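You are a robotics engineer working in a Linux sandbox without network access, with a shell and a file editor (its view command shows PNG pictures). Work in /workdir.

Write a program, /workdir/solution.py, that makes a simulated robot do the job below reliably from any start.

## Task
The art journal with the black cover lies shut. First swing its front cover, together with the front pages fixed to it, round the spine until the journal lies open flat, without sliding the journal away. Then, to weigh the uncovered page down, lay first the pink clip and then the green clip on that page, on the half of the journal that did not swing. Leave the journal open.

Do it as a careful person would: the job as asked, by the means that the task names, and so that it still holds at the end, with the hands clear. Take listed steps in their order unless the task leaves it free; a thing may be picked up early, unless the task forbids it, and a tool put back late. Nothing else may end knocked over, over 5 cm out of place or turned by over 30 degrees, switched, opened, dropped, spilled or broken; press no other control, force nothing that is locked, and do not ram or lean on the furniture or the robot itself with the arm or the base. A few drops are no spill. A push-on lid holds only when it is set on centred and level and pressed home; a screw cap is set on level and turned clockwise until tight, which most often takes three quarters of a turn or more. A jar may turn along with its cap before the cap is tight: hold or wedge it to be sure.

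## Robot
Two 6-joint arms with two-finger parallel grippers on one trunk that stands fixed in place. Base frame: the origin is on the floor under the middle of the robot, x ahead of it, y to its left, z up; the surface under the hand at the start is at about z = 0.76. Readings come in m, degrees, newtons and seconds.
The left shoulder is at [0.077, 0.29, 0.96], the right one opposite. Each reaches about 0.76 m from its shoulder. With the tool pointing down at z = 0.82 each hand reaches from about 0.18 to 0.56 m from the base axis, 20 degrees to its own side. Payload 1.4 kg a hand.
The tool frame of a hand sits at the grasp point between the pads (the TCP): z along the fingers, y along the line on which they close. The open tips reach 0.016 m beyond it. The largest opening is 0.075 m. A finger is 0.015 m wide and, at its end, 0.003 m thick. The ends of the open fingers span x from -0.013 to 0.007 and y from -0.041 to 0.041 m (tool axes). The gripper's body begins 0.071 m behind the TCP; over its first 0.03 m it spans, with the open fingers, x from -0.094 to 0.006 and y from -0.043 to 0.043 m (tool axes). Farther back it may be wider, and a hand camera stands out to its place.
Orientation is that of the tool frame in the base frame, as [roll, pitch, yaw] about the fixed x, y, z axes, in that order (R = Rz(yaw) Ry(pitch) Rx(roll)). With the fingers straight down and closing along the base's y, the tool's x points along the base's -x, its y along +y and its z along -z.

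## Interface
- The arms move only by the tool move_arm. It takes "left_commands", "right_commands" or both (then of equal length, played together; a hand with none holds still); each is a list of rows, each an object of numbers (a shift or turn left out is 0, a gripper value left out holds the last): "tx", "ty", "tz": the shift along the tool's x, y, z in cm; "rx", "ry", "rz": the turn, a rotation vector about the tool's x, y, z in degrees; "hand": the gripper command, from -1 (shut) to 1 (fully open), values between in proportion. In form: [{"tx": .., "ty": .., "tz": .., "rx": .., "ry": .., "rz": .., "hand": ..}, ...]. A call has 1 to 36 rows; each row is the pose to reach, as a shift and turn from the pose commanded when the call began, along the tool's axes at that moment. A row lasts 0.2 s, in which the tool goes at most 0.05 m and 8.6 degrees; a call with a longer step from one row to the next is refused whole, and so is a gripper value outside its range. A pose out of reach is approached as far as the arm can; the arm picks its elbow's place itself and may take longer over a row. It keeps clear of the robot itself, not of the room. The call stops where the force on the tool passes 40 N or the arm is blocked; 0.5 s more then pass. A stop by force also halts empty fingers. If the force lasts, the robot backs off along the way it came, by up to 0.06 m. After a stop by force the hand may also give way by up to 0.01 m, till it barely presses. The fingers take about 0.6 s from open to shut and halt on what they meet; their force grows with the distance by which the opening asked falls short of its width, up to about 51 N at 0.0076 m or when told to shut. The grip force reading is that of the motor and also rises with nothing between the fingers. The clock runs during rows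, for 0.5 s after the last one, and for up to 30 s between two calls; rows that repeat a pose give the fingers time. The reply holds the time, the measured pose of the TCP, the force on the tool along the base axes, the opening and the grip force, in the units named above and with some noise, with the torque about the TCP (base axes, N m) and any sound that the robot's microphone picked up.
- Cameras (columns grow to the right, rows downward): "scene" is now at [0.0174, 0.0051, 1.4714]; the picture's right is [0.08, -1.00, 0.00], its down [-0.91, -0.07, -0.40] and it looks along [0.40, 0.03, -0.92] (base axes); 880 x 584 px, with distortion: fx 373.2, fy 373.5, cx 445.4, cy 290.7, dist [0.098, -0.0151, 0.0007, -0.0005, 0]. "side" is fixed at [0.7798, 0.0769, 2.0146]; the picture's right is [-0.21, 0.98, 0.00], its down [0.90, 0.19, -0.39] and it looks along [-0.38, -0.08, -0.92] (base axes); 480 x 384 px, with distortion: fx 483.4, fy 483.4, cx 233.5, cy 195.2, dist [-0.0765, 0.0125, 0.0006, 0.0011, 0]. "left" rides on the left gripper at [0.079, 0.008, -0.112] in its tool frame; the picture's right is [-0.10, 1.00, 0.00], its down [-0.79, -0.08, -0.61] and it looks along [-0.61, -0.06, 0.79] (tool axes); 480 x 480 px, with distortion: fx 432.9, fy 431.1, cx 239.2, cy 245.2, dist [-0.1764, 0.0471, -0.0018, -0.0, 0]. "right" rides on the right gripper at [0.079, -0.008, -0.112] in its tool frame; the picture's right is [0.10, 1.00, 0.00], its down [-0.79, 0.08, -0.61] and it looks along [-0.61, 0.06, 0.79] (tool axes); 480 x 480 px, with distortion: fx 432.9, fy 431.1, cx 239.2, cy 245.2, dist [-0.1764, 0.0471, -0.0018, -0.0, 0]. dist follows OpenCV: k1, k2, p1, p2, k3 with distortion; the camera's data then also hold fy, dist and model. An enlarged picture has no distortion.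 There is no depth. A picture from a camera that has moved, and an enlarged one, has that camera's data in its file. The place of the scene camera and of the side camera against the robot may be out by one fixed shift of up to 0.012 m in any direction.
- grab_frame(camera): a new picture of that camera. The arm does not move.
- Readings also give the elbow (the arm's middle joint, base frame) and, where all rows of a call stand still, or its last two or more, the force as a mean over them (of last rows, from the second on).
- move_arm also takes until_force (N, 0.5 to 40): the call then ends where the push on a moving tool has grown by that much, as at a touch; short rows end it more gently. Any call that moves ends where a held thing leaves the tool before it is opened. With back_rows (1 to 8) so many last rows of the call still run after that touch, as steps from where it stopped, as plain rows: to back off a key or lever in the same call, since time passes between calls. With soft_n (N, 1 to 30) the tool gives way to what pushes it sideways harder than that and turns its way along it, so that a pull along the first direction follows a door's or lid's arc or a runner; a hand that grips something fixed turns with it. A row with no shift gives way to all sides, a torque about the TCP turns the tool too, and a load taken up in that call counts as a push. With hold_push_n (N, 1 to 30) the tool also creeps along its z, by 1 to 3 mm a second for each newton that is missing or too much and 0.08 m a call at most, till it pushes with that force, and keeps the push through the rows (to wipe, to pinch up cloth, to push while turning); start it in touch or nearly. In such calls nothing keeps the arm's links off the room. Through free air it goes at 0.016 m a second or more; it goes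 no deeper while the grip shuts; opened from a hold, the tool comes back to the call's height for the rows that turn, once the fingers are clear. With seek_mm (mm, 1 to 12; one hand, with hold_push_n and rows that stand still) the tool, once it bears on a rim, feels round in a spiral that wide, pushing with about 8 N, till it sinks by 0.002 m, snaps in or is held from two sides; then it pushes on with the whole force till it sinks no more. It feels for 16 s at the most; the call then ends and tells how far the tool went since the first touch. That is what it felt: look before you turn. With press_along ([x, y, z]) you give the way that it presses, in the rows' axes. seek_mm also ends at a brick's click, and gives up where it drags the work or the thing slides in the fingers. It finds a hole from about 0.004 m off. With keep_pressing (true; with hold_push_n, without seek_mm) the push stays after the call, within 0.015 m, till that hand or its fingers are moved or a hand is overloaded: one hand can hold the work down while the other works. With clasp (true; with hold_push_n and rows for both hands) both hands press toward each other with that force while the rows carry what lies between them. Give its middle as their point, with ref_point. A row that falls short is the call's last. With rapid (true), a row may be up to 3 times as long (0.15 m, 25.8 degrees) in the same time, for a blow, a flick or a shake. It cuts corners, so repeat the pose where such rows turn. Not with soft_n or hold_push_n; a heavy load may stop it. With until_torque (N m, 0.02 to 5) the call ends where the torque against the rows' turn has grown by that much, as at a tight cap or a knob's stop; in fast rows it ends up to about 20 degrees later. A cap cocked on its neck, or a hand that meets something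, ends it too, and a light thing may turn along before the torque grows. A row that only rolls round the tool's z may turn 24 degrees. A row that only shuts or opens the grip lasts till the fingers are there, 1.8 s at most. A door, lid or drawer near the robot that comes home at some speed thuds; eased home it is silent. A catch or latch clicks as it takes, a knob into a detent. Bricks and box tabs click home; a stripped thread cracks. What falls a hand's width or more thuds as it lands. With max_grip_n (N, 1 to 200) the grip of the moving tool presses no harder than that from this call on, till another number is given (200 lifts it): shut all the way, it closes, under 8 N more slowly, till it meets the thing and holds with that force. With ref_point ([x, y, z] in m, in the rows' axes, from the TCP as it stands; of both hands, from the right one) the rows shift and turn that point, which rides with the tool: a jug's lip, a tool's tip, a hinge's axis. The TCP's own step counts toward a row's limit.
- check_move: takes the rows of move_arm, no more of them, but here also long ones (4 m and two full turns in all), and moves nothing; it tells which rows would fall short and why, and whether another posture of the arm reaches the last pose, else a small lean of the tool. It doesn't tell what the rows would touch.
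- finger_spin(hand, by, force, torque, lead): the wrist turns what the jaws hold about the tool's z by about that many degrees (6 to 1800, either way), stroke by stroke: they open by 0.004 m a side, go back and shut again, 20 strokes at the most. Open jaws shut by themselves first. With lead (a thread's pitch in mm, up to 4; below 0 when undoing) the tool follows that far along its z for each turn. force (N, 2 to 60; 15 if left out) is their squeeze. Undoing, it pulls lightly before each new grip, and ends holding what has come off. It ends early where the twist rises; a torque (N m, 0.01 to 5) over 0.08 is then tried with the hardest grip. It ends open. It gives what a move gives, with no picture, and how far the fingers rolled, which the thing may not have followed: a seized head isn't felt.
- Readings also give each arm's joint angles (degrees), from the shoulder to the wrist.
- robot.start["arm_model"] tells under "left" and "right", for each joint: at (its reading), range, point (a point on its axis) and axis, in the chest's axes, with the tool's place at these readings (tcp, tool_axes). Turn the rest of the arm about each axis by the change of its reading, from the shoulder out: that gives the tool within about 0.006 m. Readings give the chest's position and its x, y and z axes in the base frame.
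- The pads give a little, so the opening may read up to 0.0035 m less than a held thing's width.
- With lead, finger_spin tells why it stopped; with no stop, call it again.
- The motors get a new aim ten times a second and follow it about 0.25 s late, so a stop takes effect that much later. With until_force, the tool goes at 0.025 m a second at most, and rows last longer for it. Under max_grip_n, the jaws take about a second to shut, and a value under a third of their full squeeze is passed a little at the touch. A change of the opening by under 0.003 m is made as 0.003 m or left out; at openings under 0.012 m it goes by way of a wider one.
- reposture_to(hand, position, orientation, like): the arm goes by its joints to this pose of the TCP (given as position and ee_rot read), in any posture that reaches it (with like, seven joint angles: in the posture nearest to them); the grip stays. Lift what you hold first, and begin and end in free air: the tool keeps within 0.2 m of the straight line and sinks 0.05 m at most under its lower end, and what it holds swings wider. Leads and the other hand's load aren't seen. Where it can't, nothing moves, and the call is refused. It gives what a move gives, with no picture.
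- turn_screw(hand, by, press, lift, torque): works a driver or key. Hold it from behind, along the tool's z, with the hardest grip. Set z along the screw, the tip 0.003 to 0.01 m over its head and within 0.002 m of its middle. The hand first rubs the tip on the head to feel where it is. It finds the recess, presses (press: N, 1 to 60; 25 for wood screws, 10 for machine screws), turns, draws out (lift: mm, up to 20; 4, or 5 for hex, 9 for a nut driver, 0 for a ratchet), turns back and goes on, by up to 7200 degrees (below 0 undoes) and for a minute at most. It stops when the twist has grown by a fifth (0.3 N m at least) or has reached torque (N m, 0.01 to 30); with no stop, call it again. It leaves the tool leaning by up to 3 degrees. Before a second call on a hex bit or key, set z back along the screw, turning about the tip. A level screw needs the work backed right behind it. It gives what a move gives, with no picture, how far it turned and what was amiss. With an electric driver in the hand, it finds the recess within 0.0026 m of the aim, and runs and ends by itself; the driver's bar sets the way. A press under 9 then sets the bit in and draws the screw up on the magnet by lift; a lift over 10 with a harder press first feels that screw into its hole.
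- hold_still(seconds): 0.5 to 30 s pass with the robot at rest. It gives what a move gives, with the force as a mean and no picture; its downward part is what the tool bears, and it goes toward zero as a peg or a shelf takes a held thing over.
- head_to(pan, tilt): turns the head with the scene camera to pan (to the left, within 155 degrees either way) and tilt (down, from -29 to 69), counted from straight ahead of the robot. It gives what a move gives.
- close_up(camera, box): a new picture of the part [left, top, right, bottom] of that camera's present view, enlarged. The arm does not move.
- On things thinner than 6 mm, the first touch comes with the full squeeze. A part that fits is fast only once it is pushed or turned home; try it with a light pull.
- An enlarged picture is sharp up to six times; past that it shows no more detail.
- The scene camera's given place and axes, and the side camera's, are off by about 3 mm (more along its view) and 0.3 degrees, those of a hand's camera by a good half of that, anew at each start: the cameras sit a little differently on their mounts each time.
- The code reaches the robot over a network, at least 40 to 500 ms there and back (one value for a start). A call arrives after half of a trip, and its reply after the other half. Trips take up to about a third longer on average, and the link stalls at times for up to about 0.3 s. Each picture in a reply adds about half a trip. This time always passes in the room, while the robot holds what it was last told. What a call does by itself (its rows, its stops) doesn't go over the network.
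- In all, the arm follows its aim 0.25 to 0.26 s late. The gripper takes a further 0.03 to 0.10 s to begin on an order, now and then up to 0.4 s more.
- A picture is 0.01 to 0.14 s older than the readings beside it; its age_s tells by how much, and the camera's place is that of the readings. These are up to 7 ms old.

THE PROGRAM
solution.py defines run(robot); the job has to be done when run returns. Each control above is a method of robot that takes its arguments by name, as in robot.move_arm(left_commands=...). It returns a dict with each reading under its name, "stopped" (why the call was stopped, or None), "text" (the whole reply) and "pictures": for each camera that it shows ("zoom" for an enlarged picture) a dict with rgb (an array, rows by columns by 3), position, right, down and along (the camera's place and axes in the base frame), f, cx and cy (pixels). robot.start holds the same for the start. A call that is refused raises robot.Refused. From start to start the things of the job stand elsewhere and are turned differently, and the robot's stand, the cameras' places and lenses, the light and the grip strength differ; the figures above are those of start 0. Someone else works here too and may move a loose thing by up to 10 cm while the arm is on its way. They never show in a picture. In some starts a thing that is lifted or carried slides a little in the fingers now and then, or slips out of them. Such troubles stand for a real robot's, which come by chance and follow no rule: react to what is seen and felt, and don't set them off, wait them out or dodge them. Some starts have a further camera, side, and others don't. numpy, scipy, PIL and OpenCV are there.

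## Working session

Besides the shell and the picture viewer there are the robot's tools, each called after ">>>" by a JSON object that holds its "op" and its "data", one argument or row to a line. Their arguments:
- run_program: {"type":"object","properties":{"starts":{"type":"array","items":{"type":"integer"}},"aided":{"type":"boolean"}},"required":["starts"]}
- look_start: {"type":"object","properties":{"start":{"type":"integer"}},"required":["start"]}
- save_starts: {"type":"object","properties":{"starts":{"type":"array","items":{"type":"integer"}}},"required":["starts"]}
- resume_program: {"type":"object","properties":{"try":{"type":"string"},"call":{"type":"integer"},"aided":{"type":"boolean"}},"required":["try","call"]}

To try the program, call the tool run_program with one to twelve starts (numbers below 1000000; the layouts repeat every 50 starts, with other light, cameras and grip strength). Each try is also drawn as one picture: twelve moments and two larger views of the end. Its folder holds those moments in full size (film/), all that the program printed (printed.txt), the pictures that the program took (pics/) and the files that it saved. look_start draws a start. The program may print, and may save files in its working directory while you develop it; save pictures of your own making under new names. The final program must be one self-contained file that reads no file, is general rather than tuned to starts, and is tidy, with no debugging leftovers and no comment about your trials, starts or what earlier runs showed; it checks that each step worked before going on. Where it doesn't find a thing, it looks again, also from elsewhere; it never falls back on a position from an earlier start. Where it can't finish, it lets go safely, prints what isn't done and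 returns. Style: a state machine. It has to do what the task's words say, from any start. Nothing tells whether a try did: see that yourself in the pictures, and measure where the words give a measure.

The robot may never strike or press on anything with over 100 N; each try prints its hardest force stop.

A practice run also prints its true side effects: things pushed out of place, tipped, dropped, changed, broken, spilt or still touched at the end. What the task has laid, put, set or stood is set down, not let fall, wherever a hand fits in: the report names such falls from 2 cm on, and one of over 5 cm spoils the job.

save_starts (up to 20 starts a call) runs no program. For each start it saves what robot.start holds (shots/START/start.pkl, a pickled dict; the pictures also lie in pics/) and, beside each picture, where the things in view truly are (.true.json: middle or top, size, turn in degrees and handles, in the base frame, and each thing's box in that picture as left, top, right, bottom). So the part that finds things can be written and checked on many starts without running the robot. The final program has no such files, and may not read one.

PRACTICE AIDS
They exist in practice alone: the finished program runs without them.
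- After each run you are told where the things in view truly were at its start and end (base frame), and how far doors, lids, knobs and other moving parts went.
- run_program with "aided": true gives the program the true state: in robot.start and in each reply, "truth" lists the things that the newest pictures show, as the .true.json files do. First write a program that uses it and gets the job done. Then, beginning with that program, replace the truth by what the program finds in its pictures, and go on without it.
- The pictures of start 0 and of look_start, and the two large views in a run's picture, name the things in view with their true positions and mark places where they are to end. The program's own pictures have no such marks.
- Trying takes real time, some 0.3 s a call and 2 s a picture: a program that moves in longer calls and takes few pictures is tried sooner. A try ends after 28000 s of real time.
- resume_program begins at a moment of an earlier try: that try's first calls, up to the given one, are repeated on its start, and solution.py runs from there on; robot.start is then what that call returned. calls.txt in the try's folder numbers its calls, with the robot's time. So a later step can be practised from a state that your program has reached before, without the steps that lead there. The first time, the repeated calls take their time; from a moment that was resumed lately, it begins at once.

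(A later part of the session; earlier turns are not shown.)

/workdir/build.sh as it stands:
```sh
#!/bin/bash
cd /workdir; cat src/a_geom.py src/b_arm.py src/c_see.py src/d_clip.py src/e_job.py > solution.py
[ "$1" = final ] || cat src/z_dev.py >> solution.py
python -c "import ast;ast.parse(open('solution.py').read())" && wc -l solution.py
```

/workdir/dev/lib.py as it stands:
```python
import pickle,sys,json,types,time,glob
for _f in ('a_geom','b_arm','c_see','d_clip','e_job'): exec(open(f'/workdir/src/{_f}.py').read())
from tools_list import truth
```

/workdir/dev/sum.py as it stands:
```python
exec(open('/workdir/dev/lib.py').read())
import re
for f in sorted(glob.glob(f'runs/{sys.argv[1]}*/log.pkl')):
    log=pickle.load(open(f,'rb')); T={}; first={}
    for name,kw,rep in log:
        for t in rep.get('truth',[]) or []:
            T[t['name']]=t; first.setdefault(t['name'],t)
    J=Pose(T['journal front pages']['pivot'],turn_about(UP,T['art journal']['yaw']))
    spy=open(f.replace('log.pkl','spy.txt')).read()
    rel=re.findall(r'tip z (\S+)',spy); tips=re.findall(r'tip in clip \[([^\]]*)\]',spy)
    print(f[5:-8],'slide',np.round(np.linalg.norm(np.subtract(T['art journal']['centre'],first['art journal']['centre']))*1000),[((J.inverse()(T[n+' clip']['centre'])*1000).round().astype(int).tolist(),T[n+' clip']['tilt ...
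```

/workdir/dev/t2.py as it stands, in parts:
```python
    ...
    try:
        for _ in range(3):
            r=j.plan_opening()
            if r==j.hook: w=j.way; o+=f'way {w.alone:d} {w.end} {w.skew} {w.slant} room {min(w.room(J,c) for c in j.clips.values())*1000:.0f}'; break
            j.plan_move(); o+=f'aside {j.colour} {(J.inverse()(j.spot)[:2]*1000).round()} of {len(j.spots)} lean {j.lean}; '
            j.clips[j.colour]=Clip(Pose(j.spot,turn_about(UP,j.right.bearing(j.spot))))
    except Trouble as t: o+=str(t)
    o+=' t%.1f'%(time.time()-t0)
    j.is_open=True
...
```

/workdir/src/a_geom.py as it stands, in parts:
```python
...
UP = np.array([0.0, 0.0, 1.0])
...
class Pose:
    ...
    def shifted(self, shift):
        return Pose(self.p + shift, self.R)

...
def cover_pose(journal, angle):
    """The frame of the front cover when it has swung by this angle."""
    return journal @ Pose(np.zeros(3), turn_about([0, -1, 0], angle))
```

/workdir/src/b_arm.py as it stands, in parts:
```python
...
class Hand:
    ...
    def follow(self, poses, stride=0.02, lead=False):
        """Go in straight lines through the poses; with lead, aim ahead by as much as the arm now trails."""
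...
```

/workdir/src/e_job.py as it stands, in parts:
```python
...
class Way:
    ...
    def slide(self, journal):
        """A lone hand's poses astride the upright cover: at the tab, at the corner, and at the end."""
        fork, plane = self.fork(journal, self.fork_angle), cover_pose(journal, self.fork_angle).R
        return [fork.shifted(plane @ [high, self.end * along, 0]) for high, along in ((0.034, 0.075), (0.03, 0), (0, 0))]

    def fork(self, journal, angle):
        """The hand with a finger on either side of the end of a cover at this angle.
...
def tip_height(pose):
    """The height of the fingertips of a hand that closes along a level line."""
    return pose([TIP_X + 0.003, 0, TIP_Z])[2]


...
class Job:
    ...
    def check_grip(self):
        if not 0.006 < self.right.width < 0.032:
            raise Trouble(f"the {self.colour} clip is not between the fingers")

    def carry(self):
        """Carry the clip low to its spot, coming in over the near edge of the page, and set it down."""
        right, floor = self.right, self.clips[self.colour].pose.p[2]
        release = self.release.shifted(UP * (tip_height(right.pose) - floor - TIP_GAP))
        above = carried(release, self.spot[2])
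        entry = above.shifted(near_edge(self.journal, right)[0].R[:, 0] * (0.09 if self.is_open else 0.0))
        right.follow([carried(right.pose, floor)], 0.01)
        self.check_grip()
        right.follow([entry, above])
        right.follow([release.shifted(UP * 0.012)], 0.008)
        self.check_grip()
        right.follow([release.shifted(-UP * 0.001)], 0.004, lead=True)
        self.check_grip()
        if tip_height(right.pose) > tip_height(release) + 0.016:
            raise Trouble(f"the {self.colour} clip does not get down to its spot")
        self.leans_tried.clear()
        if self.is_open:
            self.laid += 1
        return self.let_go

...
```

View /workdir/v/m.png

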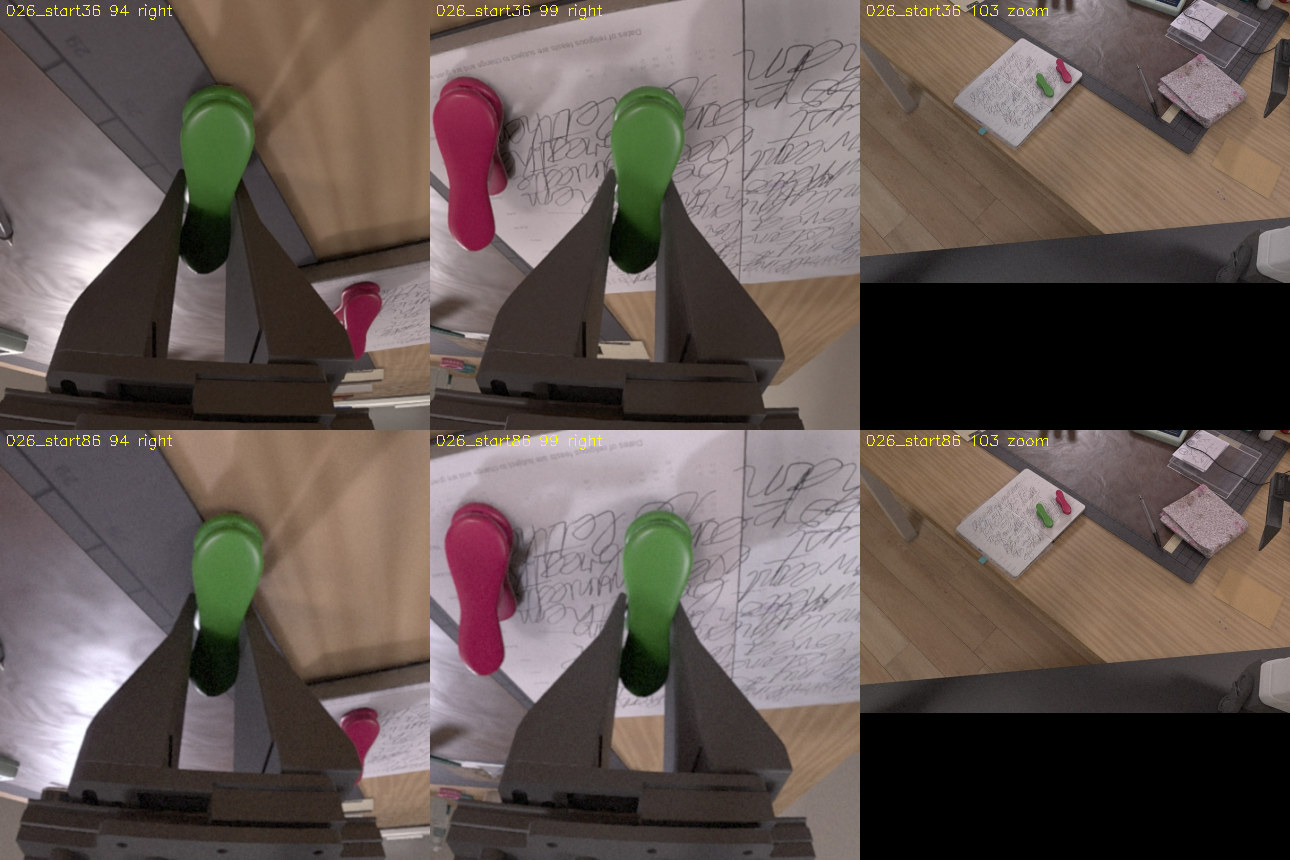

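```bash
cd /workdir; python - <<'E'
p='src/e_job.py'; s=open(p).read()
old='''        right.follow([release.shifted(-UP * 0.001)], 0.004, lead=True)
        self.check_grip()
        if tip_height(right.pose) > tip_height(release) + 0.016:
'''
new='''        for _ in range(3):
            right.follow([release.shifted(-UP * 0.001)], 0.004, lead=True)
            if tip_height(right.pose) < tip_height(release) + 0.004:
                break
        self.check_grip()
        if tip_height(right.pose) > tip_height(release) + 0.016:
'''
assert old in s; s=s.replace(old,new)
old='''        fork, plane = self.fork(journal, self.fork_angle), cover_pose(journal, self.fork_angle).R
        return [fork.shifted(plane @ [high, self.end * along, 0]) for high, along in ((0.034, 0.075), (0.03, 0), (0, 0))]
'''
new='''        fork, plane = self.fork(journal, self.fork_angle), cover_pose(journal, self.fork_angle).R
        shifts = np.array([(0.034, 0.075, 0), (0.03, 0, 0), (0, 0, 0)]) * [1, self.end, 1]
        return [fork.shifted(plane @ shift) for shift in shifts]
'''
assert old in s; s=s.replace(old,new)
open(p,'w').write(s)
E
./build.sh; grep -n "way\|thud" runs/026_start86/spy.txt; awk 'length>120{print FILENAME": "FNR}' src/[a-e]_*.py
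```

```text
1322 solution.py
9:  way None green
19:  way (True, 1, -87, 31) green
```

>>> {"op": "run_program", "data": {
  "starts": [136,186,236,250,253,257,262,274],
  "aided": true
}}

```text
start 136: the program ran to its end; ended at 156 s after 101 calls; force stops 0; side effects: none; picture: runs/027_start136/film.png
truly, at the start (base frame, m): journal front pages middle [0.606, 0.002, 0.777], turned to -0.0 degrees (shut 0.0, open 183.0); pink clip middle [0.342, -0.135, 0.768], turned 158.0 degrees; art journal middle [0.609, 0.003, 0.767], turned -46.0 degrees; green clip middle [0.411, 0.015, 0.768], turned -123.0 degrees; pink clip jaw middle [0.339, -0.134, 0.778], turned to -0.0 degrees (shut 0.0, open 34.0); green clip jaw middle [0.409, 0.012, 0.778], turned to -0.0 degrees (shut 0.0, open 34.0); pen cap middle [0.471, -0.28, 0.769], turned -175.0 degrees; ballpoint pen middle [0.539, -0.272, 0.768], turned -175.0 degrees; written journal page middle [0.606, 0.003, 0.773], turned to -0.0 degrees (shut 0.0, open 181.0); blank journal page middle [0.606, 0.003, 0.773], turned to -0.0 degrees (shut 0.0, open 181.0); kraft art board middle [0.302, -0.45, 0.761], turned -42.0 degrees; paint towel middle [0.51, -0.41, 0.774], its own corners [[0.541, -0.301, 0.766], [0.53, -0.304, 0.772], [0.519, -0.296, 0.776], [0.544, -0.307, 0.783]], 27% lying open
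truly, at the end (base frame, m): journal front pages middle [0.513, 0.108, 0.766], turned to 180.7 degrees (shut 0.0, open 183.0); pink clip middle [0.588, -0.051, 0.782], turned -157.0 degrees; art journal middle [0.611, 0.014, 0.767], turned -45.0 degrees; green clip middle [0.55, -0.001, 0.781], turned -150.0 degrees; kraft art board middle [0.302, -0.45, 0.761], turned -42.0 degrees; wooden stamp middle [0.202, -0.583, 0.773], turned -138.0 degrees; paint towel middle [0.51, -0.41, 0.774], its own corners [[0.541, -0.301, 0.766], [0.53, -0.304, 0.772], [0.519, -0.296, 0.776], [0.544, -0.307, 0.783]], 27% lying open; pen cap middle [0.471, -0.28, 0.769], turned -175.0 degrees; wooden stamp middle [0.255, -0.636, 0.773], turned -131.0 degrees; ballpoint pen middle [0.539, -0.272, 0.768], turned -175.0 degrees; wooden stamp middle [0.187, -0.668, 0.773], turned -129.0 degrees; heat tool middle [0.441, -0.654, 0.784], turned 163.0 degrees; wooden stamp middle [0.24, -0.721, 0.773], turned -143.0 degrees; blue clip jaw middle [0.348, -0.766, 0.778], turned to -0.0 degrees (shut 0.0, open 34.0); blue clip middle [0.346, -0.764, 0.768], turned -51.0 degrees
truly, parts that move: journal front pages turns from 0 (shut) to 183 (open) degrees: -0 at the start, -0 to 180.7 on the way, 180.7 at the end; pink clip jaw turns from 0 (shut) to 34 (open) degrees: -0 at the start, -0 to -0 on the way, -0 at the end; green clip jaw turns from 0 (shut) to 34 (open) degrees: -0 at the start, -0 to -0 on the way, -0 at the end; written journal page turns from 0 (shut) to 181 (open) degrees: -0 at the start, -0 to -0 on the way, -0 at the end; blank journal page turns from 0 (shut) to 181 (open) degrees: -0 at the start, -0 to -0 on the way, -0 at the end; blue clip jaw turns from 0 (shut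) to 34 (open) degrees: -0 at the start, -0 to -0 on the way, -0 at the end; stamp case lid turns from 0 (shut) to 175 (open) degrees: -0 at the start, -0 to -0 on the way, -0 at the end; pink paint flip lid turns from 0 (shut) to 150 (open) degrees: -0 at the start, -0 to -0 on the way, -0 at the end

start 186: the program ran to its end; ended at 272 s after 153 calls; force stops 0; side effects: none; picture: runs/027_start186/film.png
truly, at the start (base frame, m): journal front pages middle [0.606, 0.002, 0.777], turned to -0.0 degrees (shut 0.0, open 183.0); pink clip middle [0.342, -0.135, 0.768], turned 159.0 degrees; art journal middle [0.609, 0.003, 0.767], turned -46.0 degrees; green clip middle [0.411, 0.015, 0.768], turned -123.0 degrees; pink clip jaw middle [0.339, -0.134, 0.778], turned to -0.0 degrees (shut 0.0, open 34.0); green clip jaw middle [0.409, 0.012, 0.778], turned to -0.0 degrees (shut 0.0, open 34.0); pen cap middle [0.471, -0.28, 0.769], turned -175.0 degrees; written journal page middle [0.606, 0.003, 0.773], turned to -0.0 degrees (shut 0.0, open 181.0); blank journal page middle [0.606, 0.003, 0.773], turned to -0.0 degrees (shut 0.0, open 181.0); kraft art board middle [0.302, -0.45, 0.761], turned -42.0 degrees; paint towel middle [0.51, -0.409, 0.774], its own corners [[0.541, -0.301, 0.766], [0.53, -0.304, 0.772], [0.519, -0.296, 0.776], [0.544, -0.306, 0.783]], 27% lying open
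truly, at the end (base frame, m): journal front pages middle [0.505, 0.109, 0.766], turned to 180.8 degrees (shut 0.0, open 183.0); pink clip middle [0.573, -0.051, 0.782], turned -154.0 degrees; art journal middle [0.602, 0.013, 0.767], turned -46.0 degrees; green clip middle [0.541, 0.004, 0.781], turned -146.0 degrees; kraft art board middle [0.302, -0.45, 0.761], turned -42.0 degrees; wooden stamp middle [0.202, -0.583, 0.773], turned -138.0 degrees; paint towel middle [0.51, -0.409, 0.774], its own corners [[0.541, -0.301, 0.766], [0.53, -0.304, 0.772], [0.519, -0.296, 0.776], [0.544, -0.306, 0.783]], 27% lying open; pen cap middle [0.471, -0.28, 0.769], turned -175.0 degrees; wooden stamp middle [0.255, -0.636, 0.773], turned -131.0 degrees; ballpoint pen middle [0.539, -0.272, 0.768], turned -175.0 degrees; heat tool middle [0.442, -0.654, 0.784], turned 163.0 degrees; blue clip jaw middle [0.349, -0.766, 0.778], turned to -0.0 degrees (shut 0.0, open 34.0); blue clip middle [0.347, -0.764, 0.768], turned -51.0 degrees
truly, parts that move: journal front pages turns from 0 (shut) to 183 (open) degrees: -0 at the start, -0 to 180.8 on the way, 180.8 at the end; pink clip jaw turns from 0 (shut) to 34 (open) degrees: -0 at the start, -0 to -0 on the way, -0 at the end; green clip jaw turns from 0 (shut) to 34 (open) degrees: -0 at the start, -0 to -0 on the way, -0 at the end; written journal page turns from 0 (shut) to 181 (open) degrees: -0 at the start, -0 to -0 on the way, -0 at the end; blank journal page turns from 0 (shut) to 181 (open) degrees: -0 at the start, -0 to -0 on the way, -0 at the end; blue clip jaw turns from 0 (shut) to 34 (open) degrees: -0 at the start, -0 to -0 on the way, -0 at the end; stamp case lid turns from 0 (shut) to 175 (open) degrees: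 -0 at the start, -0 to -0 on the way, -0 at the end
Trouble in lift: the cover is not up

start 236: the program ran to its end; ended at 164 s after 102 calls; force stops 0; side effects: none; picture: runs/027_start236/film.png
truly, at the start (base frame, m): journal front pages middle [0.606, 0.002, 0.777], turned to -0.0 degrees (shut 0.0, open 183.0); pink clip middle [0.342, -0.135, 0.768], turned 159.0 degrees; art journal middle [0.609, 0.003, 0.767], turned -46.0 degrees; green clip middle [0.411, 0.015, 0.768], turned -123.0 degrees; pink clip jaw middle [0.339, -0.134, 0.778], turned to -0.0 degrees (shut 0.0, open 34.0); green clip jaw middle [0.409, 0.012, 0.778], turned to -0.0 degrees (shut 0.0, open 34.0); pen cap middle [0.471, -0.28, 0.769], turned -175.0 degrees; ballpoint pen middle [0.539, -0.272, 0.768], turned -175.0 degrees; kraft art board middle [0.302, -0.45, 0.761], turned -42.0 degrees; written journal page middle [0.606, 0.003, 0.773], turned to -0.0 degrees (shut 0.0, open 181.0); blank journal page middle [0.606, 0.003, 0.773], turned to -0.0 degrees (shut 0.0, open 181.0); paint towel middle [0.51, -0.409, 0.774], its own corners [[0.541, -0.301, 0.766], [0.53, -0.304, 0.772], [0.519, -0.296, 0.776], [0.544, -0.306, 0.783]], 27% lying open
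truly, at the end (base frame, m): journal front pages middle [0.519, 0.106, 0.766], turned to 180.6 degrees (shut 0.0, open 183.0); pink clip middle [0.591, -0.057, 0.783], turned -156.0 degrees; art journal middle [0.616, 0.01, 0.767], turned -46.0 degrees; green clip middle [0.545, -0.015, 0.781], turned -151.0 degrees; kraft art board middle [0.302, -0.45, 0.761], turned -42.0 degrees; wooden stamp middle [0.202, -0.583, 0.773], turned -138.0 degrees; pen cap middle [0.471, -0.28, 0.769], turned -175.0 degrees; paint towel middle [0.51, -0.409, 0.774], its own corners [[0.541, -0.301, 0.766], [0.53, -0.304, 0.772], [0.519, -0.296, 0.776], [0.544, -0.306, 0.783]], 27% lying open; wooden stamp middle [0.255, -0.636, 0.773], turned -131.0 degrees; ballpoint pen middle [0.539, -0.272, 0.768], turned -175.0 degrees; heat tool middle [0.442, -0.654, 0.784], turned 163.0 degrees; blue clip jaw middle [0.349, -0.766, 0.778], turned to -0.0 degrees (shut 0.0, open 34.0); blue clip middle [0.347, -0.764, 0.768], turned -51.0 degrees
truly, parts that move: journal front pages turns from 0 (shut) to 183 (open) degrees: -0 at the start, -0 to 180.7 on the way, 180.6 at the end; pink clip jaw turns from 0 (shut) to 34 (open) degrees: -0 at the start, -0 to -0 on the way, -0 at the end; green clip jaw turns from 0 (shut) to 34 (open) degrees: -0 at the start, -0 to -0 on the way, -0 at the end; written journal page turns from 0 (shut) to 181 (open) degrees: -0 at the start, -0 to -0 on the way, -0 at the end; blank journal page turns from 0 (shut) to 181 (open) degrees: -0 at the start, -0 to -0 on the way, -0 at the end; stamp case lid turns from 0 (shut) to 175 (open) degrees: -0 at the start, -0 to -0 on the way, -0 at the end; pink paint flip lid turns from 0 (shut) to 150 (open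) degrees: -0 at the start, -0 to -0 on the way, -0 at the end; blue clip jaw turns from 0 (shut) to 34 (open) degrees: -0 at the start, -0 to -0 on the way, -0 at the end

start 250: the program ran to its end; ended at 146 s after 91 calls; force stops 0; side effects: none; picture: runs/027_start250/film.png
truly, at the start (base frame, m): journal front pages middle [0.508, 0.035, 0.777], turned to -0.0 degrees (shut 0.0, open 183.0); pink clip middle [0.316, -0.235, 0.768], turned 152.0 degrees; art journal middle [0.51, 0.033, 0.767], turned -134.0 degrees; green clip middle [0.298, -0.018, 0.768], turned -119.0 degrees; green clip jaw middle [0.296, -0.02, 0.778], turned to -0.0 degrees (shut 0.0, open 34.0); pink clip jaw middle [0.313, -0.234, 0.778], turned to -0.0 degrees (shut 0.0, open 34.0); pen cap middle [0.401, -0.28, 0.769], turned -175.0 degrees; written journal page middle [0.509, 0.036, 0.773], turned to -0.0 degrees (shut 0.0, open 181.0); blank journal page middle [0.509, 0.036, 0.773], turned to -0.0 degrees (shut 0.0, open 181.0); ballpoint pen middle [0.469, -0.272, 0.768], turned -175.0 degrees; paint towel middle [0.439, -0.409, 0.774], its own corners [[0.47, -0.301, 0.766], [0.459, -0.304, 0.772], [0.449, -0.296, 0.776], [0.474, -0.307, 0.783]], 27% lying open; kraft art board middle [0.231, -0.45, 0.761], turned -42.0 degrees
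truly, at the end (base frame, m): journal front pages middle [0.602, 0.133, 0.768], turned to 182.1 degrees (shut 0.0, open 183.0); pink clip middle [0.523, -0.004, 0.782], turned -146.0 degrees; art journal middle [0.509, 0.033, 0.767], turned -134.0 degrees; green clip middle [0.47, 0.054, 0.781], turned -139.0 degrees; kraft art board middle [0.231, -0.45, 0.761], turned -42.0 degrees; paint towel middle [0.439, -0.409, 0.774], its own corners [[0.47, -0.301, 0.766], [0.459, -0.304, 0.772], [0.449, -0.296, 0.776], [0.474, -0.307, 0.783]], 27% lying open; pen cap middle [0.401, -0.28, 0.769], turned -175.0 degrees; ballpoint pen middle [0.469, -0.272, 0.768], turned -175.0 degrees; heat tool switch middle [0.396, -0.662, 0.812], slid to 0.0 (shut 0.0, open 0.012); heat tool middle [0.371, -0.654, 0.784], turned 163.0 degrees; cling stamp middle [0.624, -0.418, 0.769], turned -135.0 degrees; stamp case lid middle [0.643, -0.502, 0.784], turned to -0.0 degrees (shut 0.0, open 175.0); stamp case middle [0.644, -0.502, 0.773], turned -136.0 degrees; heart stamp set middle [0.664, -0.473, 0.789], turned -133.0 degrees; rose stamp set middle [0.676, -0.468, 0.787], turned -137.0 degrees; green clip jaw middle [0.468, 0.052, 0.791], turned to -0.0 degrees (shut 0.0, open 34.0)
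truly, parts that move: journal front pages turns from 0 (shut) to 183 (open) degrees: -0 at the start, -0 to 182.1 on the way, 182.1 at the end; green clip jaw turns from 0 (shut) to 34 (open) degrees: -0 at the start, -0 to -0 on the way, -0 at the end; pink clip jaw turns from 0 (shut) to 34 (open) degrees: -0 at the start, -0 to 0.3 on the way, -0 at the end; written journal page turns from 0 (shut) to 181 (open) degrees: -0 at the start, -0 to -0 on the way, -0 at the end; blank journal page turns from 0 (shut) to 181 (open) degrees: -0 at the start, -0 to -0 on the way, -0 at the end; stamp case lid turns from 0 (shut) to 175 (open) degrees: -0 at the start, -0 to -0 on the way, -0 at the end; heat tool switch slides from 0 (shut) to 12 (open) mm: 0 at the start, 0 to 0 on the way, 0 at the end
Trouble in pick: the green clip is not where it was

start 253: the program ran to its end; ended at 144 s after 84 calls; force stops 0; side effects: none; picture: runs/027_start253/film.png
truly, at the start (base frame, m): journal front pages middle [0.567, -0.027, 0.777], turned to -0.0 degrees (shut 0.0, open 183.0); pink clip middle [0.377, -0.211, 0.768], turned -5.0 degrees; art journal middle [0.568, -0.029, 0.767], turned -135.0 degrees; green clip middle [0.466, -0.225, 0.768], turned 8.0 degrees; pink clip jaw middle [0.38, -0.212, 0.778], turned to -0.0 degrees (shut 0.0, open 34.0); green clip jaw middle [0.469, -0.225, 0.778], turned to -0.0 degrees (shut 0.0, open 34.0); pen cap middle [0.471, -0.35, 0.769], turned -175.0 degrees; written journal page middle [0.568, -0.026, 0.773], turned to -0.0 degrees (shut 0.0, open 181.0); blank journal page middle [0.568, -0.026, 0.773], turned to -0.0 degrees (shut 0.0, open 181.0); ballpoint pen middle [0.539, -0.343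, 0.768], turned -175.0 degrees
truly, at the end (base frame, m): journal front pages middle [0.663, 0.068, 0.768], turned to 182.1 degrees (shut 0.0, open 183.0); pink clip middle [0.593, -0.066, 0.782], turned 24.0 degrees; art journal middle [0.568, -0.03, 0.767], turned -135.0 degrees; green clip middle [0.531, -0.012, 0.781], turned 33.0 degrees; kraft art board middle [0.302, -0.521, 0.761], turned -42.0 degrees; pen cap middle [0.471, -0.35, 0.769], turned -175.0 degrees; paint towel middle [0.51, -0.48, 0.774], its own corners [[0.541, -0.372, 0.766], [0.53, -0.375, 0.772], [0.519, -0.367, 0.776], [0.544, -0.377, 0.783]], 27% lying open; ballpoint pen middle [0.539, -0.343, 0.768], turned -175.0 degrees; wooden stamp middle [0.202, -0.654, 0.773], turned -138.0 degrees; wooden stamp middle [0.255, -0.707, 0.773], turned -131.0 degrees; heat tool middle [0.442, -0.725, 0.784], turned 163.0 degrees; wooden stamp middle [0.188, -0.739, 0.773], turned -129.0 degrees
truly, parts that move: journal front pages turns from 0 (shut) to 183 (open) degrees: -0 at the start, -0 to 182.1 on the way, 182.1 at the end; pink clip jaw turns from 0 (shut) to 34 (open) degrees: -0 at the start, -0 to -0 on the way, -0 at the end; green clip jaw turns from 0 (shut) to 34 (open) degrees: -0 at the start, -0 to -0 on the way, -0 at the end; written journal page turns from 0 (shut) to 181 (open) degrees: -0 at the start, -0 to -0 on the way, -0 at the end; blank journal page turns from 0 (shut) to 181 (open) degrees: -0 at the start, -0 to -0 on the way, -0 at the end; stamp case lid turns from 0 (shut) to 175 (open) degrees: -0 at the start, -0 to -0 on the way, -0 at the end

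start 257: the program ran to its end; ended at 158 s after 81 calls; force stops 0; side effects: none; picture: runs/027_start257/film.png
truly, at the start (base frame, m): journal front pages middle [0.567, 0.044, 0.777], turned to -0.0 degrees (shut 0.0, open 183.0); pink clip middle [0.385, -0.037, 0.768], turned 147.0 degrees; art journal middle [0.568, 0.042, 0.767], turned -135.0 degrees; green clip middle [0.476, -0.148, 0.768], turned 170.0 degrees; pink clip jaw middle [0.383, -0.036, 0.778], turned to -0.0 degrees (shut 0.0, open 34.0); green clip jaw middle [0.473, -0.147, 0.778], turned to -0.0 degrees (shut 0.0, open 34.0); written journal page middle [0.568, 0.045, 0.773], turned to -0.0 degrees (shut 0.0, open 181.0); blank journal page middle [0.568, 0.045, 0.773], turned to -0.0 degrees (shut 0.0, open 181.0); pen cap middle [0.471, -0.28, 0.769], turned -175.0 degrees; ballpoint pen middle [0.539, -0.272, 0.768], turned -175.0 degrees; kraft art board middle [0.302, -0.45, 0.761], turned -42.0 degrees
truly, at the end (base frame, m): journal front pages middle [0.665, 0.142, 0.767], turned to 182.1 degrees (shut 0.0, open 183.0); pink clip middle [0.59, 0.012, 0.782], turned -151.0 degrees; art journal middle [0.57, 0.044, 0.767], turned -135.0 degrees; green clip middle [0.538, 0.064, 0.781], turned -145.0 degrees; kraft art board middle [0.302, -0.45, 0.761], turned -42.0 degrees; wooden stamp middle [0.202, -0.583, 0.773], turned -138.0 degrees; paint towel middle [0.51, -0.409, 0.774], its own corners [[0.541, -0.301, 0.766], [0.53, -0.304, 0.772], [0.519, -0.296, 0.776], [0.544, -0.306, 0.783]], 27% lying open; pen cap middle [0.471, -0.28, 0.769], turned -175.0 degrees; wooden stamp middle [0.255, -0.636, 0.773], turned -131.0 degrees; ballpoint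 pen middle [0.539, -0.272, 0.768], turned -175.0 degrees; heat tool middle [0.442, -0.654, 0.784], turned 163.0 degrees; wooden stamp middle [0.188, -0.668, 0.773], turned -129.0 degrees; wooden stamp middle [0.241, -0.721, 0.773], turned -143.0 degrees; blue clip jaw middle [0.349, -0.766, 0.778], turned to -0.0 degrees (shut 0.0, open 34.0); blue clip middle [0.347, -0.764, 0.768], turned -51.0 degrees
truly, parts that move: journal front pages turns from 0 (shut) to 183 (open) degrees: -0 at the start, -0 to 182.1 on the way, 182.1 at the end; pink clip jaw turns from 0 (shut) to 34 (open) degrees: -0 at the start, -0 to -0 on the way, -0 at the end; green clip jaw turns from 0 (shut) to 34 (open) degrees: -0 at the start, -0 to -0 on the way, -0 at the end; written journal page turns from 0 (shut) to 181 (open) degrees: -0 at the start, -0 to -0 on the way, -0 at the end; blank journal page turns from 0 (shut) to 181 (open) degrees: -0 at the start, -0 to -0 on the way, -0 at the end; blue clip jaw turns from 0 (shut) to 34 (open) degrees: -0 at the start, -0 to -0 on the way, -0 at the end; stamp case lid turns from 0 (shut) to 175 (open) degrees: -0 at the start, -0 to -0 on the way, -0 at the end

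start 262: the program ran to its end; ended at 156 s after 91 calls; force stops 0; side effects: none; picture: runs/027_start262/film.png
truly, at the start (base frame, m): journal front pages middle [0.496, 0.044, 0.777], turned to -0.0 degrees (shut 0.0, open 183.0); pink clip middle [0.26, -0.119, 0.768], turned -34.0 degrees; art journal middle [0.498, 0.042, 0.767], turned -135.0 degrees; green clip middle [0.334, -0.12, 0.768], turned -50.0 degrees; pink clip jaw middle [0.262, -0.121, 0.778], turned to -0.0 degrees (shut 0.0, open 34.0); green clip jaw middle [0.336, -0.123, 0.778], turned to -0.0 degrees (shut 0.0, open 34.0); written journal page middle [0.497, 0.045, 0.773], turned to -0.0 degrees (shut 0.0, open 181.0); blank journal page middle [0.497, 0.045, 0.773], turned to -0.0 degrees (shut 0.0, open 181.0); pen cap middle [0.401, -0.28, 0.769], turned -175.0 degrees; ballpoint pen middle [0.469, -0.272, 0.768], turned -175.0 degrees; paint towel middle [0.439, -0.409, 0.774], its own corners [[0.47, -0.301, 0.766], [0.459, -0.304, 0.772], [0.449, -0.296, 0.776], [0.474, -0.307, 0.783]], 27% lying open; kraft art board middle [0.231, -0.45, 0.761], turned -42.0 degrees
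truly, at the end (base frame, m): journal front pages middle [0.594, 0.143, 0.767], turned to 182.1 degrees (shut 0.0, open 183.0); pink clip middle [0.507, 0.003, 0.782], turned -149.0 degrees; art journal middle [0.5, 0.045, 0.767], turned -135.0 degrees; green clip middle [0.465, 0.068, 0.781], turned 41.0 degrees; kraft art board middle [0.231, -0.45, 0.761], turned -42.0 degrees; paint towel middle [0.439, -0.409, 0.774], its own corners [[0.47, -0.301, 0.766], [0.459, -0.304, 0.772], [0.449, -0.296, 0.776], [0.474, -0.307, 0.783]], 27% lying open; pen cap middle [0.401, -0.28, 0.769], turned -175.0 degrees; ballpoint pen middle [0.469, -0.272, 0.768], turned -175.0 degrees; heat tool switch middle [0.396, -0.662, 0.812], slid to 0.0 (shut 0.0, open 0.012); heat tool middle [0.371, -0.654, 0.784], turned 163.0 degrees; wooden stamp middle [0.184, -0.636, 0.773], turned -131.0 degrees; cling stamp middle [0.624, -0.418, 0.769], turned -135.0 degrees; stamp case lid middle [0.643, -0.502, 0.784], turned to -0.0 degrees (shut 0.0, open 175.0); heart stamp set middle [0.664, -0.473, 0.789], turned -133.0 degrees; stamp case middle [0.644, -0.502, 0.773], turned -136.0 degrees; green clip jaw middle [0.467, 0.07, 0.791], turned to -0.0 degrees (shut 0.0, open 34.0)
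truly, parts that move: journal front pages turns from 0 (shut) to 183 (open) degrees: -0 at the start, -0 to 182.1 on the way, 182.1 at the end; pink clip jaw turns from 0 (shut) to 34 (open) degrees: -0 at the start, -0 to -0 on the way, -0 at the end; green clip jaw turns from 0 (shut) to 34 (open) degrees: -0 at the start, -0 to 0.6 on the way, -0 at the end; written journal page turns from 0 (shut) to 181 (open) degrees: -0 at the start, -0 to -0 on the way, -0 at the end; blank journal page turns from 0 (shut) to 181 (open) degrees: -0 at the start, -0 to -0 on the way, -0 at the end; stamp case lid turns from 0 (shut) to 175 (open) degrees: -0 at the start, -0 to -0 on the way, -0 at the end; heat tool switch slides from 0 (shut) to 12 (open) mm: 0 at the start, 0 to 0 on the way, 0 at the end
Trouble in pick: the pink clip is not where it was

start 274: the program ran to its end; ended at 180 s after 114 calls; force stops 0; side effects: none; picture: runs/027_start274/film.png
truly, at the start (base frame, m): journal front pages middle [0.496, -0.027, 0.777], turned to -0.0 degrees (shut 0.0, open 183.0); pink clip middle [0.316, -0.226, 0.768], turned -151.0 degrees; art journal middle [0.498, -0.029, 0.767], turned -135.0 degrees; green clip middle [0.368, -0.088, 0.768], turned -92.0 degrees; pink clip jaw middle [0.313, -0.227, 0.778], turned to -0.0 degrees (shut 0.0, open 34.0); green clip jaw middle [0.368, -0.091, 0.778], turned to -0.0 degrees (shut 0.0, open 34.0); written journal page middle [0.497, -0.026, 0.773], turned to -0.0 degrees (shut 0.0, open 181.0); pen cap middle [0.401, -0.35, 0.769], turned -175.0 degrees; ballpoint pen middle [0.469, -0.343, 0.768], turned -175.0 degrees; paint towel middle [0.439, -0.48, 0.774], its own corners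 [[0.47, -0.372, 0.766], [0.459, -0.375, 0.772], [0.449, -0.367, 0.776], [0.474, -0.377, 0.783]], 27% lying open
truly, at the end (base frame, m): journal front pages middle [0.592, 0.07, 0.767], turned to 182.1 degrees (shut 0.0, open 183.0); pink clip middle [0.517, -0.063, 0.782], turned -154.0 degrees; art journal middle [0.498, -0.028, 0.767], turned -135.0 degrees; green clip middle [0.461, -0.01, 0.783], turned -134.0 degrees; pen cap middle [0.401, -0.35, 0.769], turned -175.0 degrees; kraft art board middle [0.231, -0.521, 0.761], turned -42.0 degrees; paint towel middle [0.439, -0.48, 0.774], its own corners [[0.47, -0.372, 0.766], [0.459, -0.375, 0.772], [0.449, -0.367, 0.776], [0.474, -0.377, 0.783]], 27% lying open; ballpoint pen middle [0.469, -0.343, 0.768], turned -175.0 degrees; heat tool switch middle [0.396, -0.732, 0.812], slid to 0.0 (shut 0.0, open 0.012); heat tool middle [0.371, -0.725, 0.784], turned 163.0 degrees; cling stamp middle [0.624, -0.489, 0.769], turned -135.0 degrees; stamp case lid middle [0.643, -0.573, 0.784], turned to -0.0 degrees (shut 0.0, open 175.0)
truly, parts that move: journal front pages turns from 0 (shut) to 183 (open) degrees: -0 at the start, -0 to 182.1 on the way, 182.1 at the end; pink clip jaw turns from 0 (shut) to 34 (open) degrees: -0 at the start, -0 to -0 on the way, -0 at the end; green clip jaw turns from 0 (shut) to 34 (open) degrees: -0 at the start, -0 to 16.8 on the way, -0 at the end; written journal page turns from 0 (shut) to 181 (open) degrees: -0 at the start, -0 to -0 on the way, -0 at the end; stamp case lid turns from 0 (shut) to 175 (open) degrees: -0 at the start, -0 to -0 on the way, -0 at the end; heat tool switch slides from 0 (shut) to 12 (open) mm: 0 at the start, 0 to 0 on the way, 0 at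 the end; blank journal page turns from 0 (shut) to 181 (open) degrees: -0 at the start, -0 to -0 on the way, -0 at the end
Trouble in carry: the right arm stopped: stopped in row 7 (right hand): the held thing left the tool; the commanded pose is now the measured one
```

```bash
cd /workdir; python dev/sum.py 027; sed -n 1,200p runs/027_start186/spy.txt | cut -c1-200; echo; tail -32 runs/027_start274/spy.txt | cut -c1-200; grep -c thud runs/027*/spy.txt; grep -h "  way (" runs/027*/spy.txt
```

```text
027_start136 slide 11.0 [([98, -60, 10], 1), ([36, -52, 9], 1)] rel ['-6.7', '4.1', '3.8'] tips ['-0.4 1.6 4.2', '1.8 -0. 2.2', '-1.5 0.7 5.5'] hook ['149.7  -8.2  -6.8'] Trouble 0
027_start186 slide 12.0 [([95, -63, 10], 1), ([33, -48, 9], 1)] rel ['1.7', '5.0', '4.0'] tips ['2.4 2.2 12.1', '1.8 0.2 3.5', '-0.6 -0.1 5.5'] hook ['153.9  -6.5  -3. '] Trouble 1
027_start236 slide 10.0 [([100, -62, 11], 2), ([38, -66, 9], 2)] rel ['-6.5', '6.4', '7.7'] tips ['0.3 0.3 4.1', '1.6 1.7 2.9', '-1.7 -0.1 4.3'] hook ['150.   -8.2  -7. '] Trouble 0
027_start250 slide 1.0 [([86, 38, 8], 1), ([81, -40, 7], 1)] rel ['7.5', '3.2'] tips ['-6.5 -0.8 4.3', '2.6 -0.9 4.1'] hook ['145.1 -11.1  -6.1'] Trouble 1
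027_start253 slide 1.0 [([76, 45, 8], 1), ([82, -37, 7], 1)] rel ['10.8', '6.0'] tips ['2.3 -0.5 6.', '1. 1.6 2.2'] hook ['146.3 -12.1  -6.7'] Trouble 0
027_start257 slide 3.0 [([77, 39, 8], 1), ([77, -35, 7], 1)] rel ['4.7', '6.2'] tips ['-0.5 0.8 2.', '-0.5 -0.8 4.1'] hook ['145.4 -10.3  -6.8'] Trouble 0
027_start262 slide 4.0 [([93, 37, 8], 1), ([77, -39, 7], 1)] rel ['20.1', '6.1'] tips ['-8.7 0.7 13.8', '-3. -1.4 3.'] hook ['146.3 -11.4  -6.7'] Trouble 1
027_start274 slide 1.0 [([79, 41, 8], 1), ([81, -36, 9], 90)] rel ['-12.2', '1.8', '3.4'] tips ['4.4 -1.3 2.', '2.6 -0.4 3.3', '0.7 -0.2 4.1', '1.2 0.2 3.6'] hook ['144.4 -13.1  -6.9'] Trouble 1
[0 t0] survey
  # 1 journal (-0.0, [0.559, 0.051, 0.772])
  # 4 pink ([0.342, -0.135, 0.768], 159.0, 0)
  # 4 green ([0.411, 0.015, 0.768], -123.0, 0)
[6 t7] calibrate
  cal [-0.4 -0.3 -0.1  1.8 -1.   0.7] [2.6 5.3 1.1]
  cal [ 0.8  2.  -5.3  4.9  0.3  3.9] [ 10.9 -13.7   3.7]
[22 t39] plan_opening
  way None green
[22 t39] plan_move
  move green 15 [ 125.8 -202.9  -17.7]
[22 t39] pick
  width 0.0171 tip in clip [ 2.4  2.2 12.1] side False err [ 6.2 22.1]
[32 t58] carry
  release: width 0.0171 tip z 1.7
  # 37 green ([0.473, -0.186, 0.771], -164.0, 0)
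[39 t72] survey
  # 41 green ([0.473, -0.185, 0.77], -164.0, 5)
[42 t75] plan_opening
  way (True, 1, -87, 31) green
[42 t75] hook
  sight 44 [ 9.9 18.8 17.1] [ 2.   0.5 -0.4] [ 9. 46. 90. -6. 60. 62.] [ 0.8  2.  -5.3  4.9  0.3  3.9]
  sight 45 [ 3.6  7.8 10.2] [ 1.6 -0.1 -0.4] [ 9. 46. 90. -6. 60. 62.] [-0.1  0.9 -1.3  2.7  0.2  2.8]
  sight 48 [ 2.   2.3 11. ] [ 1.2  0.2 -0.9] [11. 65. 64. -1. 61. 65.] [-0.1  0.9 -1.3  2.7  0.2  2.8]
  tip [153.9  -6.5  -3. ] tabshift [ 2.   2.3 11. ] None
[53 t92] lift
  # 54 journal (0.0, [0.556, 0.054, 0.772])
  # 55 journal (2.6, [0.551, 0.061, 0.772])
  # 56 TEXT heard: thud
  # 56 journal (-0.0, [0.55, 0.062, 0.772])
Trouble in lift: the cover is not up
[65 t106] lower_cover
[67 t115] back_off
[69 t118] survey
[72 t122] calibrate
  cal [-0.6 -0.3 -0.3  1.9 -1.2  0.7] [0.5 1.4 1.1]
  cal [-0.8  0.  -0.   4.5 -0.8  1.5] [13.8 -2.1  1.5]
[86 t150] plan_opening
  way (True, 1, -70, 31) green
[86 t150] hook
  sight 88 [ 0.  -0.9  2.9] [0.2 0.1 0.4] [ 8. 53. 72. 12. 48. 48.] [-0.8  0.  -0.   4.5 -0.8  1.5]
  sight 89 [ 0.1 -0.6  1.8] [-0.   0.   0.2] [ 8. 53. 72. 12. 48. 48.] [-0.8  0.1 -0.2  4.6 -0.6  1.5]
  sight 92 [3.1 1.  0.8] [ 0.3 -0.   0.2] [11. 71. 51. 13. 49. 50.] [-0.8  0.1 -0.2  4.6 -0.6  1.5]
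  tip [146.7  -7.8  -7.6] tabshift [3.1 1.  0.8] 48
[95 t164] lift
  # 96 journal (3.9, [0.551, 0.062, 0.772])
  # 97 journal (7.7, [0.551, 0.062, 0.772])
  # 98 journal (18.6, [0.551, 0.062, 0.772])
  # 100 journal (28.4, [0.551, 0.062, 0.772])
  # 101 journal (36.9, [0.551, 0.062, 0.772])
  # 102 journal (46.9, [0.551, 0.062, 0.772])
  # 103 journal (56.9, [0.551, 0.062, 0.772])
  # 104 journal (67.8, [0.551, 0.062, 0.772])
  tip [ 52.6  -1.9 129.8] tabshift [3.1 1.  0.8] 70
[106 t179] slide_along
  # 107 journal (75.9, [0.551, 0.062, 0.772])
  # 108 journal (85.2, [0.551, 0.062, 0.772])
  # 109 journal (98.4, [0.55, 0.062, 0.772])
  tip [ 29.8 -81.5  82. ] tabshift [3.1 1.  0.8] 99
[112 t188] lay_open
  # 113 journal (169.2, [0.55, 0.062, 0.772])
  # 114 journal (172.8, [0.551, 0.064, 0.772])
  # 115 journal (180.8, [0.551, 0.063, 0.772])
[116 t203] survey
[118 t210] plan_move
  move pink 21 [ 98.5 -58.    0. ]
[118 t210] pick
  width 0.0171 tip in clip [1.8 0.2 3.5] side False err [ 3.4 -3.9]
[126 t222] carry
  release: width 0.0171 tip z 5.0
  # 131 pink ([0.571, -0.049, 0.782], -154.0, 1)
[133 t236] survey
[135 t240] plan_move
  move green 21 [ 34. -46.   0.]
[135 t240] pick
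  width 0.0171 tip in clip [-0.6 -0.1  5.5] side False err [ 3.4 -0.2]
[143 t253] carry
  release: width 0.0171 tip z 4.0
  # 149 green ([0.54, 0.005, 0.781], -147.0, 1)
  # 150 journal (180.8, [0.552, 0.061, 0.772])
[151 t267] survey
The journal is open, both clips are on it.

[64 t104] survey
[66 t107] plan_move
  move pink 15 [82.5 40.   0. ]
[66 t107] pick
  width 0.0171 tip in clip [ 2.6 -0.4  3.3] side False err [12.9 -2.7]
[74 t118] carry
  release: width 0.0171 tip z 1.8
  # 79 pink ([0.517, -0.063, 0.782], -154.0, 0)
[81 t129] survey
[83 t133] plan_move
  move green 15 [ 82.5 -40.    0. ]
[83 t133] pick
  width 0.0167 tip in clip [ 0.7 -0.2  4.1] side False err [12.9 -7.4]
[91 t144] carry
  # 93 STOP stopped in row 7 (right hand): the held thing left the tool; the commanded pose is now the measured one
  # 93 TEXT stopped in row 7 (right hand): the held thing left the tool; the commanded pose is now the measured one
  # 93 green ([0.424, -0.099, 0.77], -166.0, 91)
Trouble in carry: the right arm stopped: stopped in row 7 (right hand): the held thing left the tool; the commanded pose is now the measured one
[93 t148] put_down
[93 t148] back_off
[95 t151] survey
[97 t154] plan_move
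  move green 15 [ 82.5 -40.    0. ]
[97 t154] pick
  width 0.0232 tip in clip [1.2 0.2 3.6] side True err [14.2 -7.9]
  # 105 green ([0.423, -0.1, 0.77], -173.0, 91)
[105 t165] carry
  release: width 0.0232 tip z 3.4
  # 110 green ([0.458, -0.007, 0.783], -140.0, 91)
[112 t176] survey
  # 114 green ([0.461, -0.01, 0.783], -134.0, 90)
The journal is open, both clips are on it.
runs/027_start136/spy.txt:0
runs/027_start186/spy.txt:1
runs/027_start236/spy.txt:0
runs/027_start250/spy.txt:0
runs/027_start253/spy.txt:0
runs/027_start257/spy.txt:0
runs/027_start262/spy.txt:0
runs/027_start274/spy.txt:0
  way (True, 1, -87, 31) green
  way (True, 1, -87, 31) green
  way (True, 1, -70, 31) green
  way (True, 1, -87, 31) green
  way (False, 1, 0, 31) None
  way (False, 1, 0, 25) None
  way (False, 1, 0, 25) None
  way (False, 1, 0, 31) None
  way (False, 1, 0, 25) green
```

```bash
cd /workdir; cat dev/replay.py; python dev/replay.py 027_start186 22 5
```

```text
# replays a dev log through the present sources, drawing each outline fit
exec(open('/workdir/dev/lib.py').read())
from PIL import Image
run=sys.argv[1]; upto=int(sys.argv[2]); frm=int(sys.argv[3]) if len(sys.argv)>3 else 0
log=pickle.load(open(f'/workdir/runs/{run}/log.pkl','rb'))
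class End(Exception): pass
class Fake:
    Refused=KeyError
    def __init__(s): s.start=log[0][2]; s.n=0
    def __getattr__(s,name):
        def call(**kw):
            s.n+=1
            while log[s.n][0]=='grab_frame' and name!='grab_frame': s.n+=1
            if s.n>upto or log[s.n][0]!=name: raise End
            return log[s.n][2]
        return call
F=Fake(); ims=[]
of=Outline.fit
def fit(self,camera,guess,doubt,reach,*a):
    r=of(self,camera,guess,doubt,reach,*a); P=r or guess
    if F.n<frm: return r
    im=((camera.rgb/255)**0.7*255).astype(np.uint8); k=640/max(im.shape[:2]); im=cv2.resize(im,None,fx=k,fy=k,interpolation=cv2.INTER_CUBIC)
    for p in camera.project(P(self.points)): cv2.circle(im,tuple(np.round((p+0.5)*k-0.5).astype(int).tolist()),1,(0,255,0) if r else (255,0,0),-1)
    nums,found,_=self.find_edges(camera,camera.teal(),P,0.002)
    print(F.n,'ok' if r else 'NO',np.bincount(self.edge[nums],minlength=7),'tab',(P(TAB_MIDDLE)*1000).round(1),'guess',(guess(TAB_MIDDLE)*1000).round(1),'rot',np.degrees(rotvec_of(P.R@guess.R.T)).round(1))
    c=np.zeros((640,640,3),'uint8'); c[:im.shape[0],:im.shape[1]]=im[:640,:640]; cv2.putText(c,str(F.n),(5,15),0,0.6,(255,255,0)); ims.append(c)
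    return r
Outline.fit=fit
try: Job(F).run()
except End: pass
ims=ims[:9]
while len(ims)%3: ims.append(ims[0]*0)
Image.fromarray(np.vstack([np.hstack(ims[i:i+3]) for i in range(0,len(ims),3)])).save('/workdir/v/m.png')
6 ok [20 20 14 10  6  5  5] tab [652.2 -60.9 770. ] guess [645.9 -59.9 777.1] rot [-1.2 -0.8  2.3]
8 ok [20 10 14 10  6  5  5] tab [660.  -69.6 779.2] guess [654.6 -63.9 785.5] rot [ 1.1 -1.2 -0.9]
10 NO [20 17 14  5  5  4  5] tab [655.1 -65.3 786.4] guess [655.1 -65.3 786.4] rot [0. 0. 0.]
10 NO [20 17 14  5  5  4  5] tab [655.1 -65.3 786.4] guess [655.1 -65.3 786.4] rot [0. 0. 0.]
10 NO [1 6 2 0 6 3 4] tab [713.1 -36.3 880.4] guess [713.1 -36.3 880.4] rot [0. 0. 0.]
10 NO [0 6 1 0 6 5 4] tab [713.1 -36.3 880.4] guess [713.1 -36.3 880.4] rot [0. 0. 0.]
12 ok [20 20 12 10  6  5  5] tab [658.8 -68.2 778.3] guess [656.3 -60.8 782.9] rot [ 1.  -1.6 -1. ]
15 NO [19 13 12  0  1  0  0] tab [689.1 -30.  831.6] guess [689.1 -30.  831.6] rot [0. 0. 0.]
15 NO [14 11  0  0  1  0  0] tab [689.1 -30.  831.6] guess [689.1 -30.  831.6] rot [0. 0. 0.]
17 ok [14 11  4  9  5  4  5] tab [640.1 -57.  758.7] guess [636.2 -56.4 761.5] rot [-2.4 -4.   1.8]
19 ok [20 15 14  7  6  5  5] tab [671.  -45.5 794. ] guess [667.6 -52.  799.3] rot [-3.3 -1.8  2.9]
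22 ok [20 20 14 10  6  5  5] tab [652.3 -60.9 780.8] guess [655.4 -60.8 777.1] rot [-1.3 -0.8  2.3]
```

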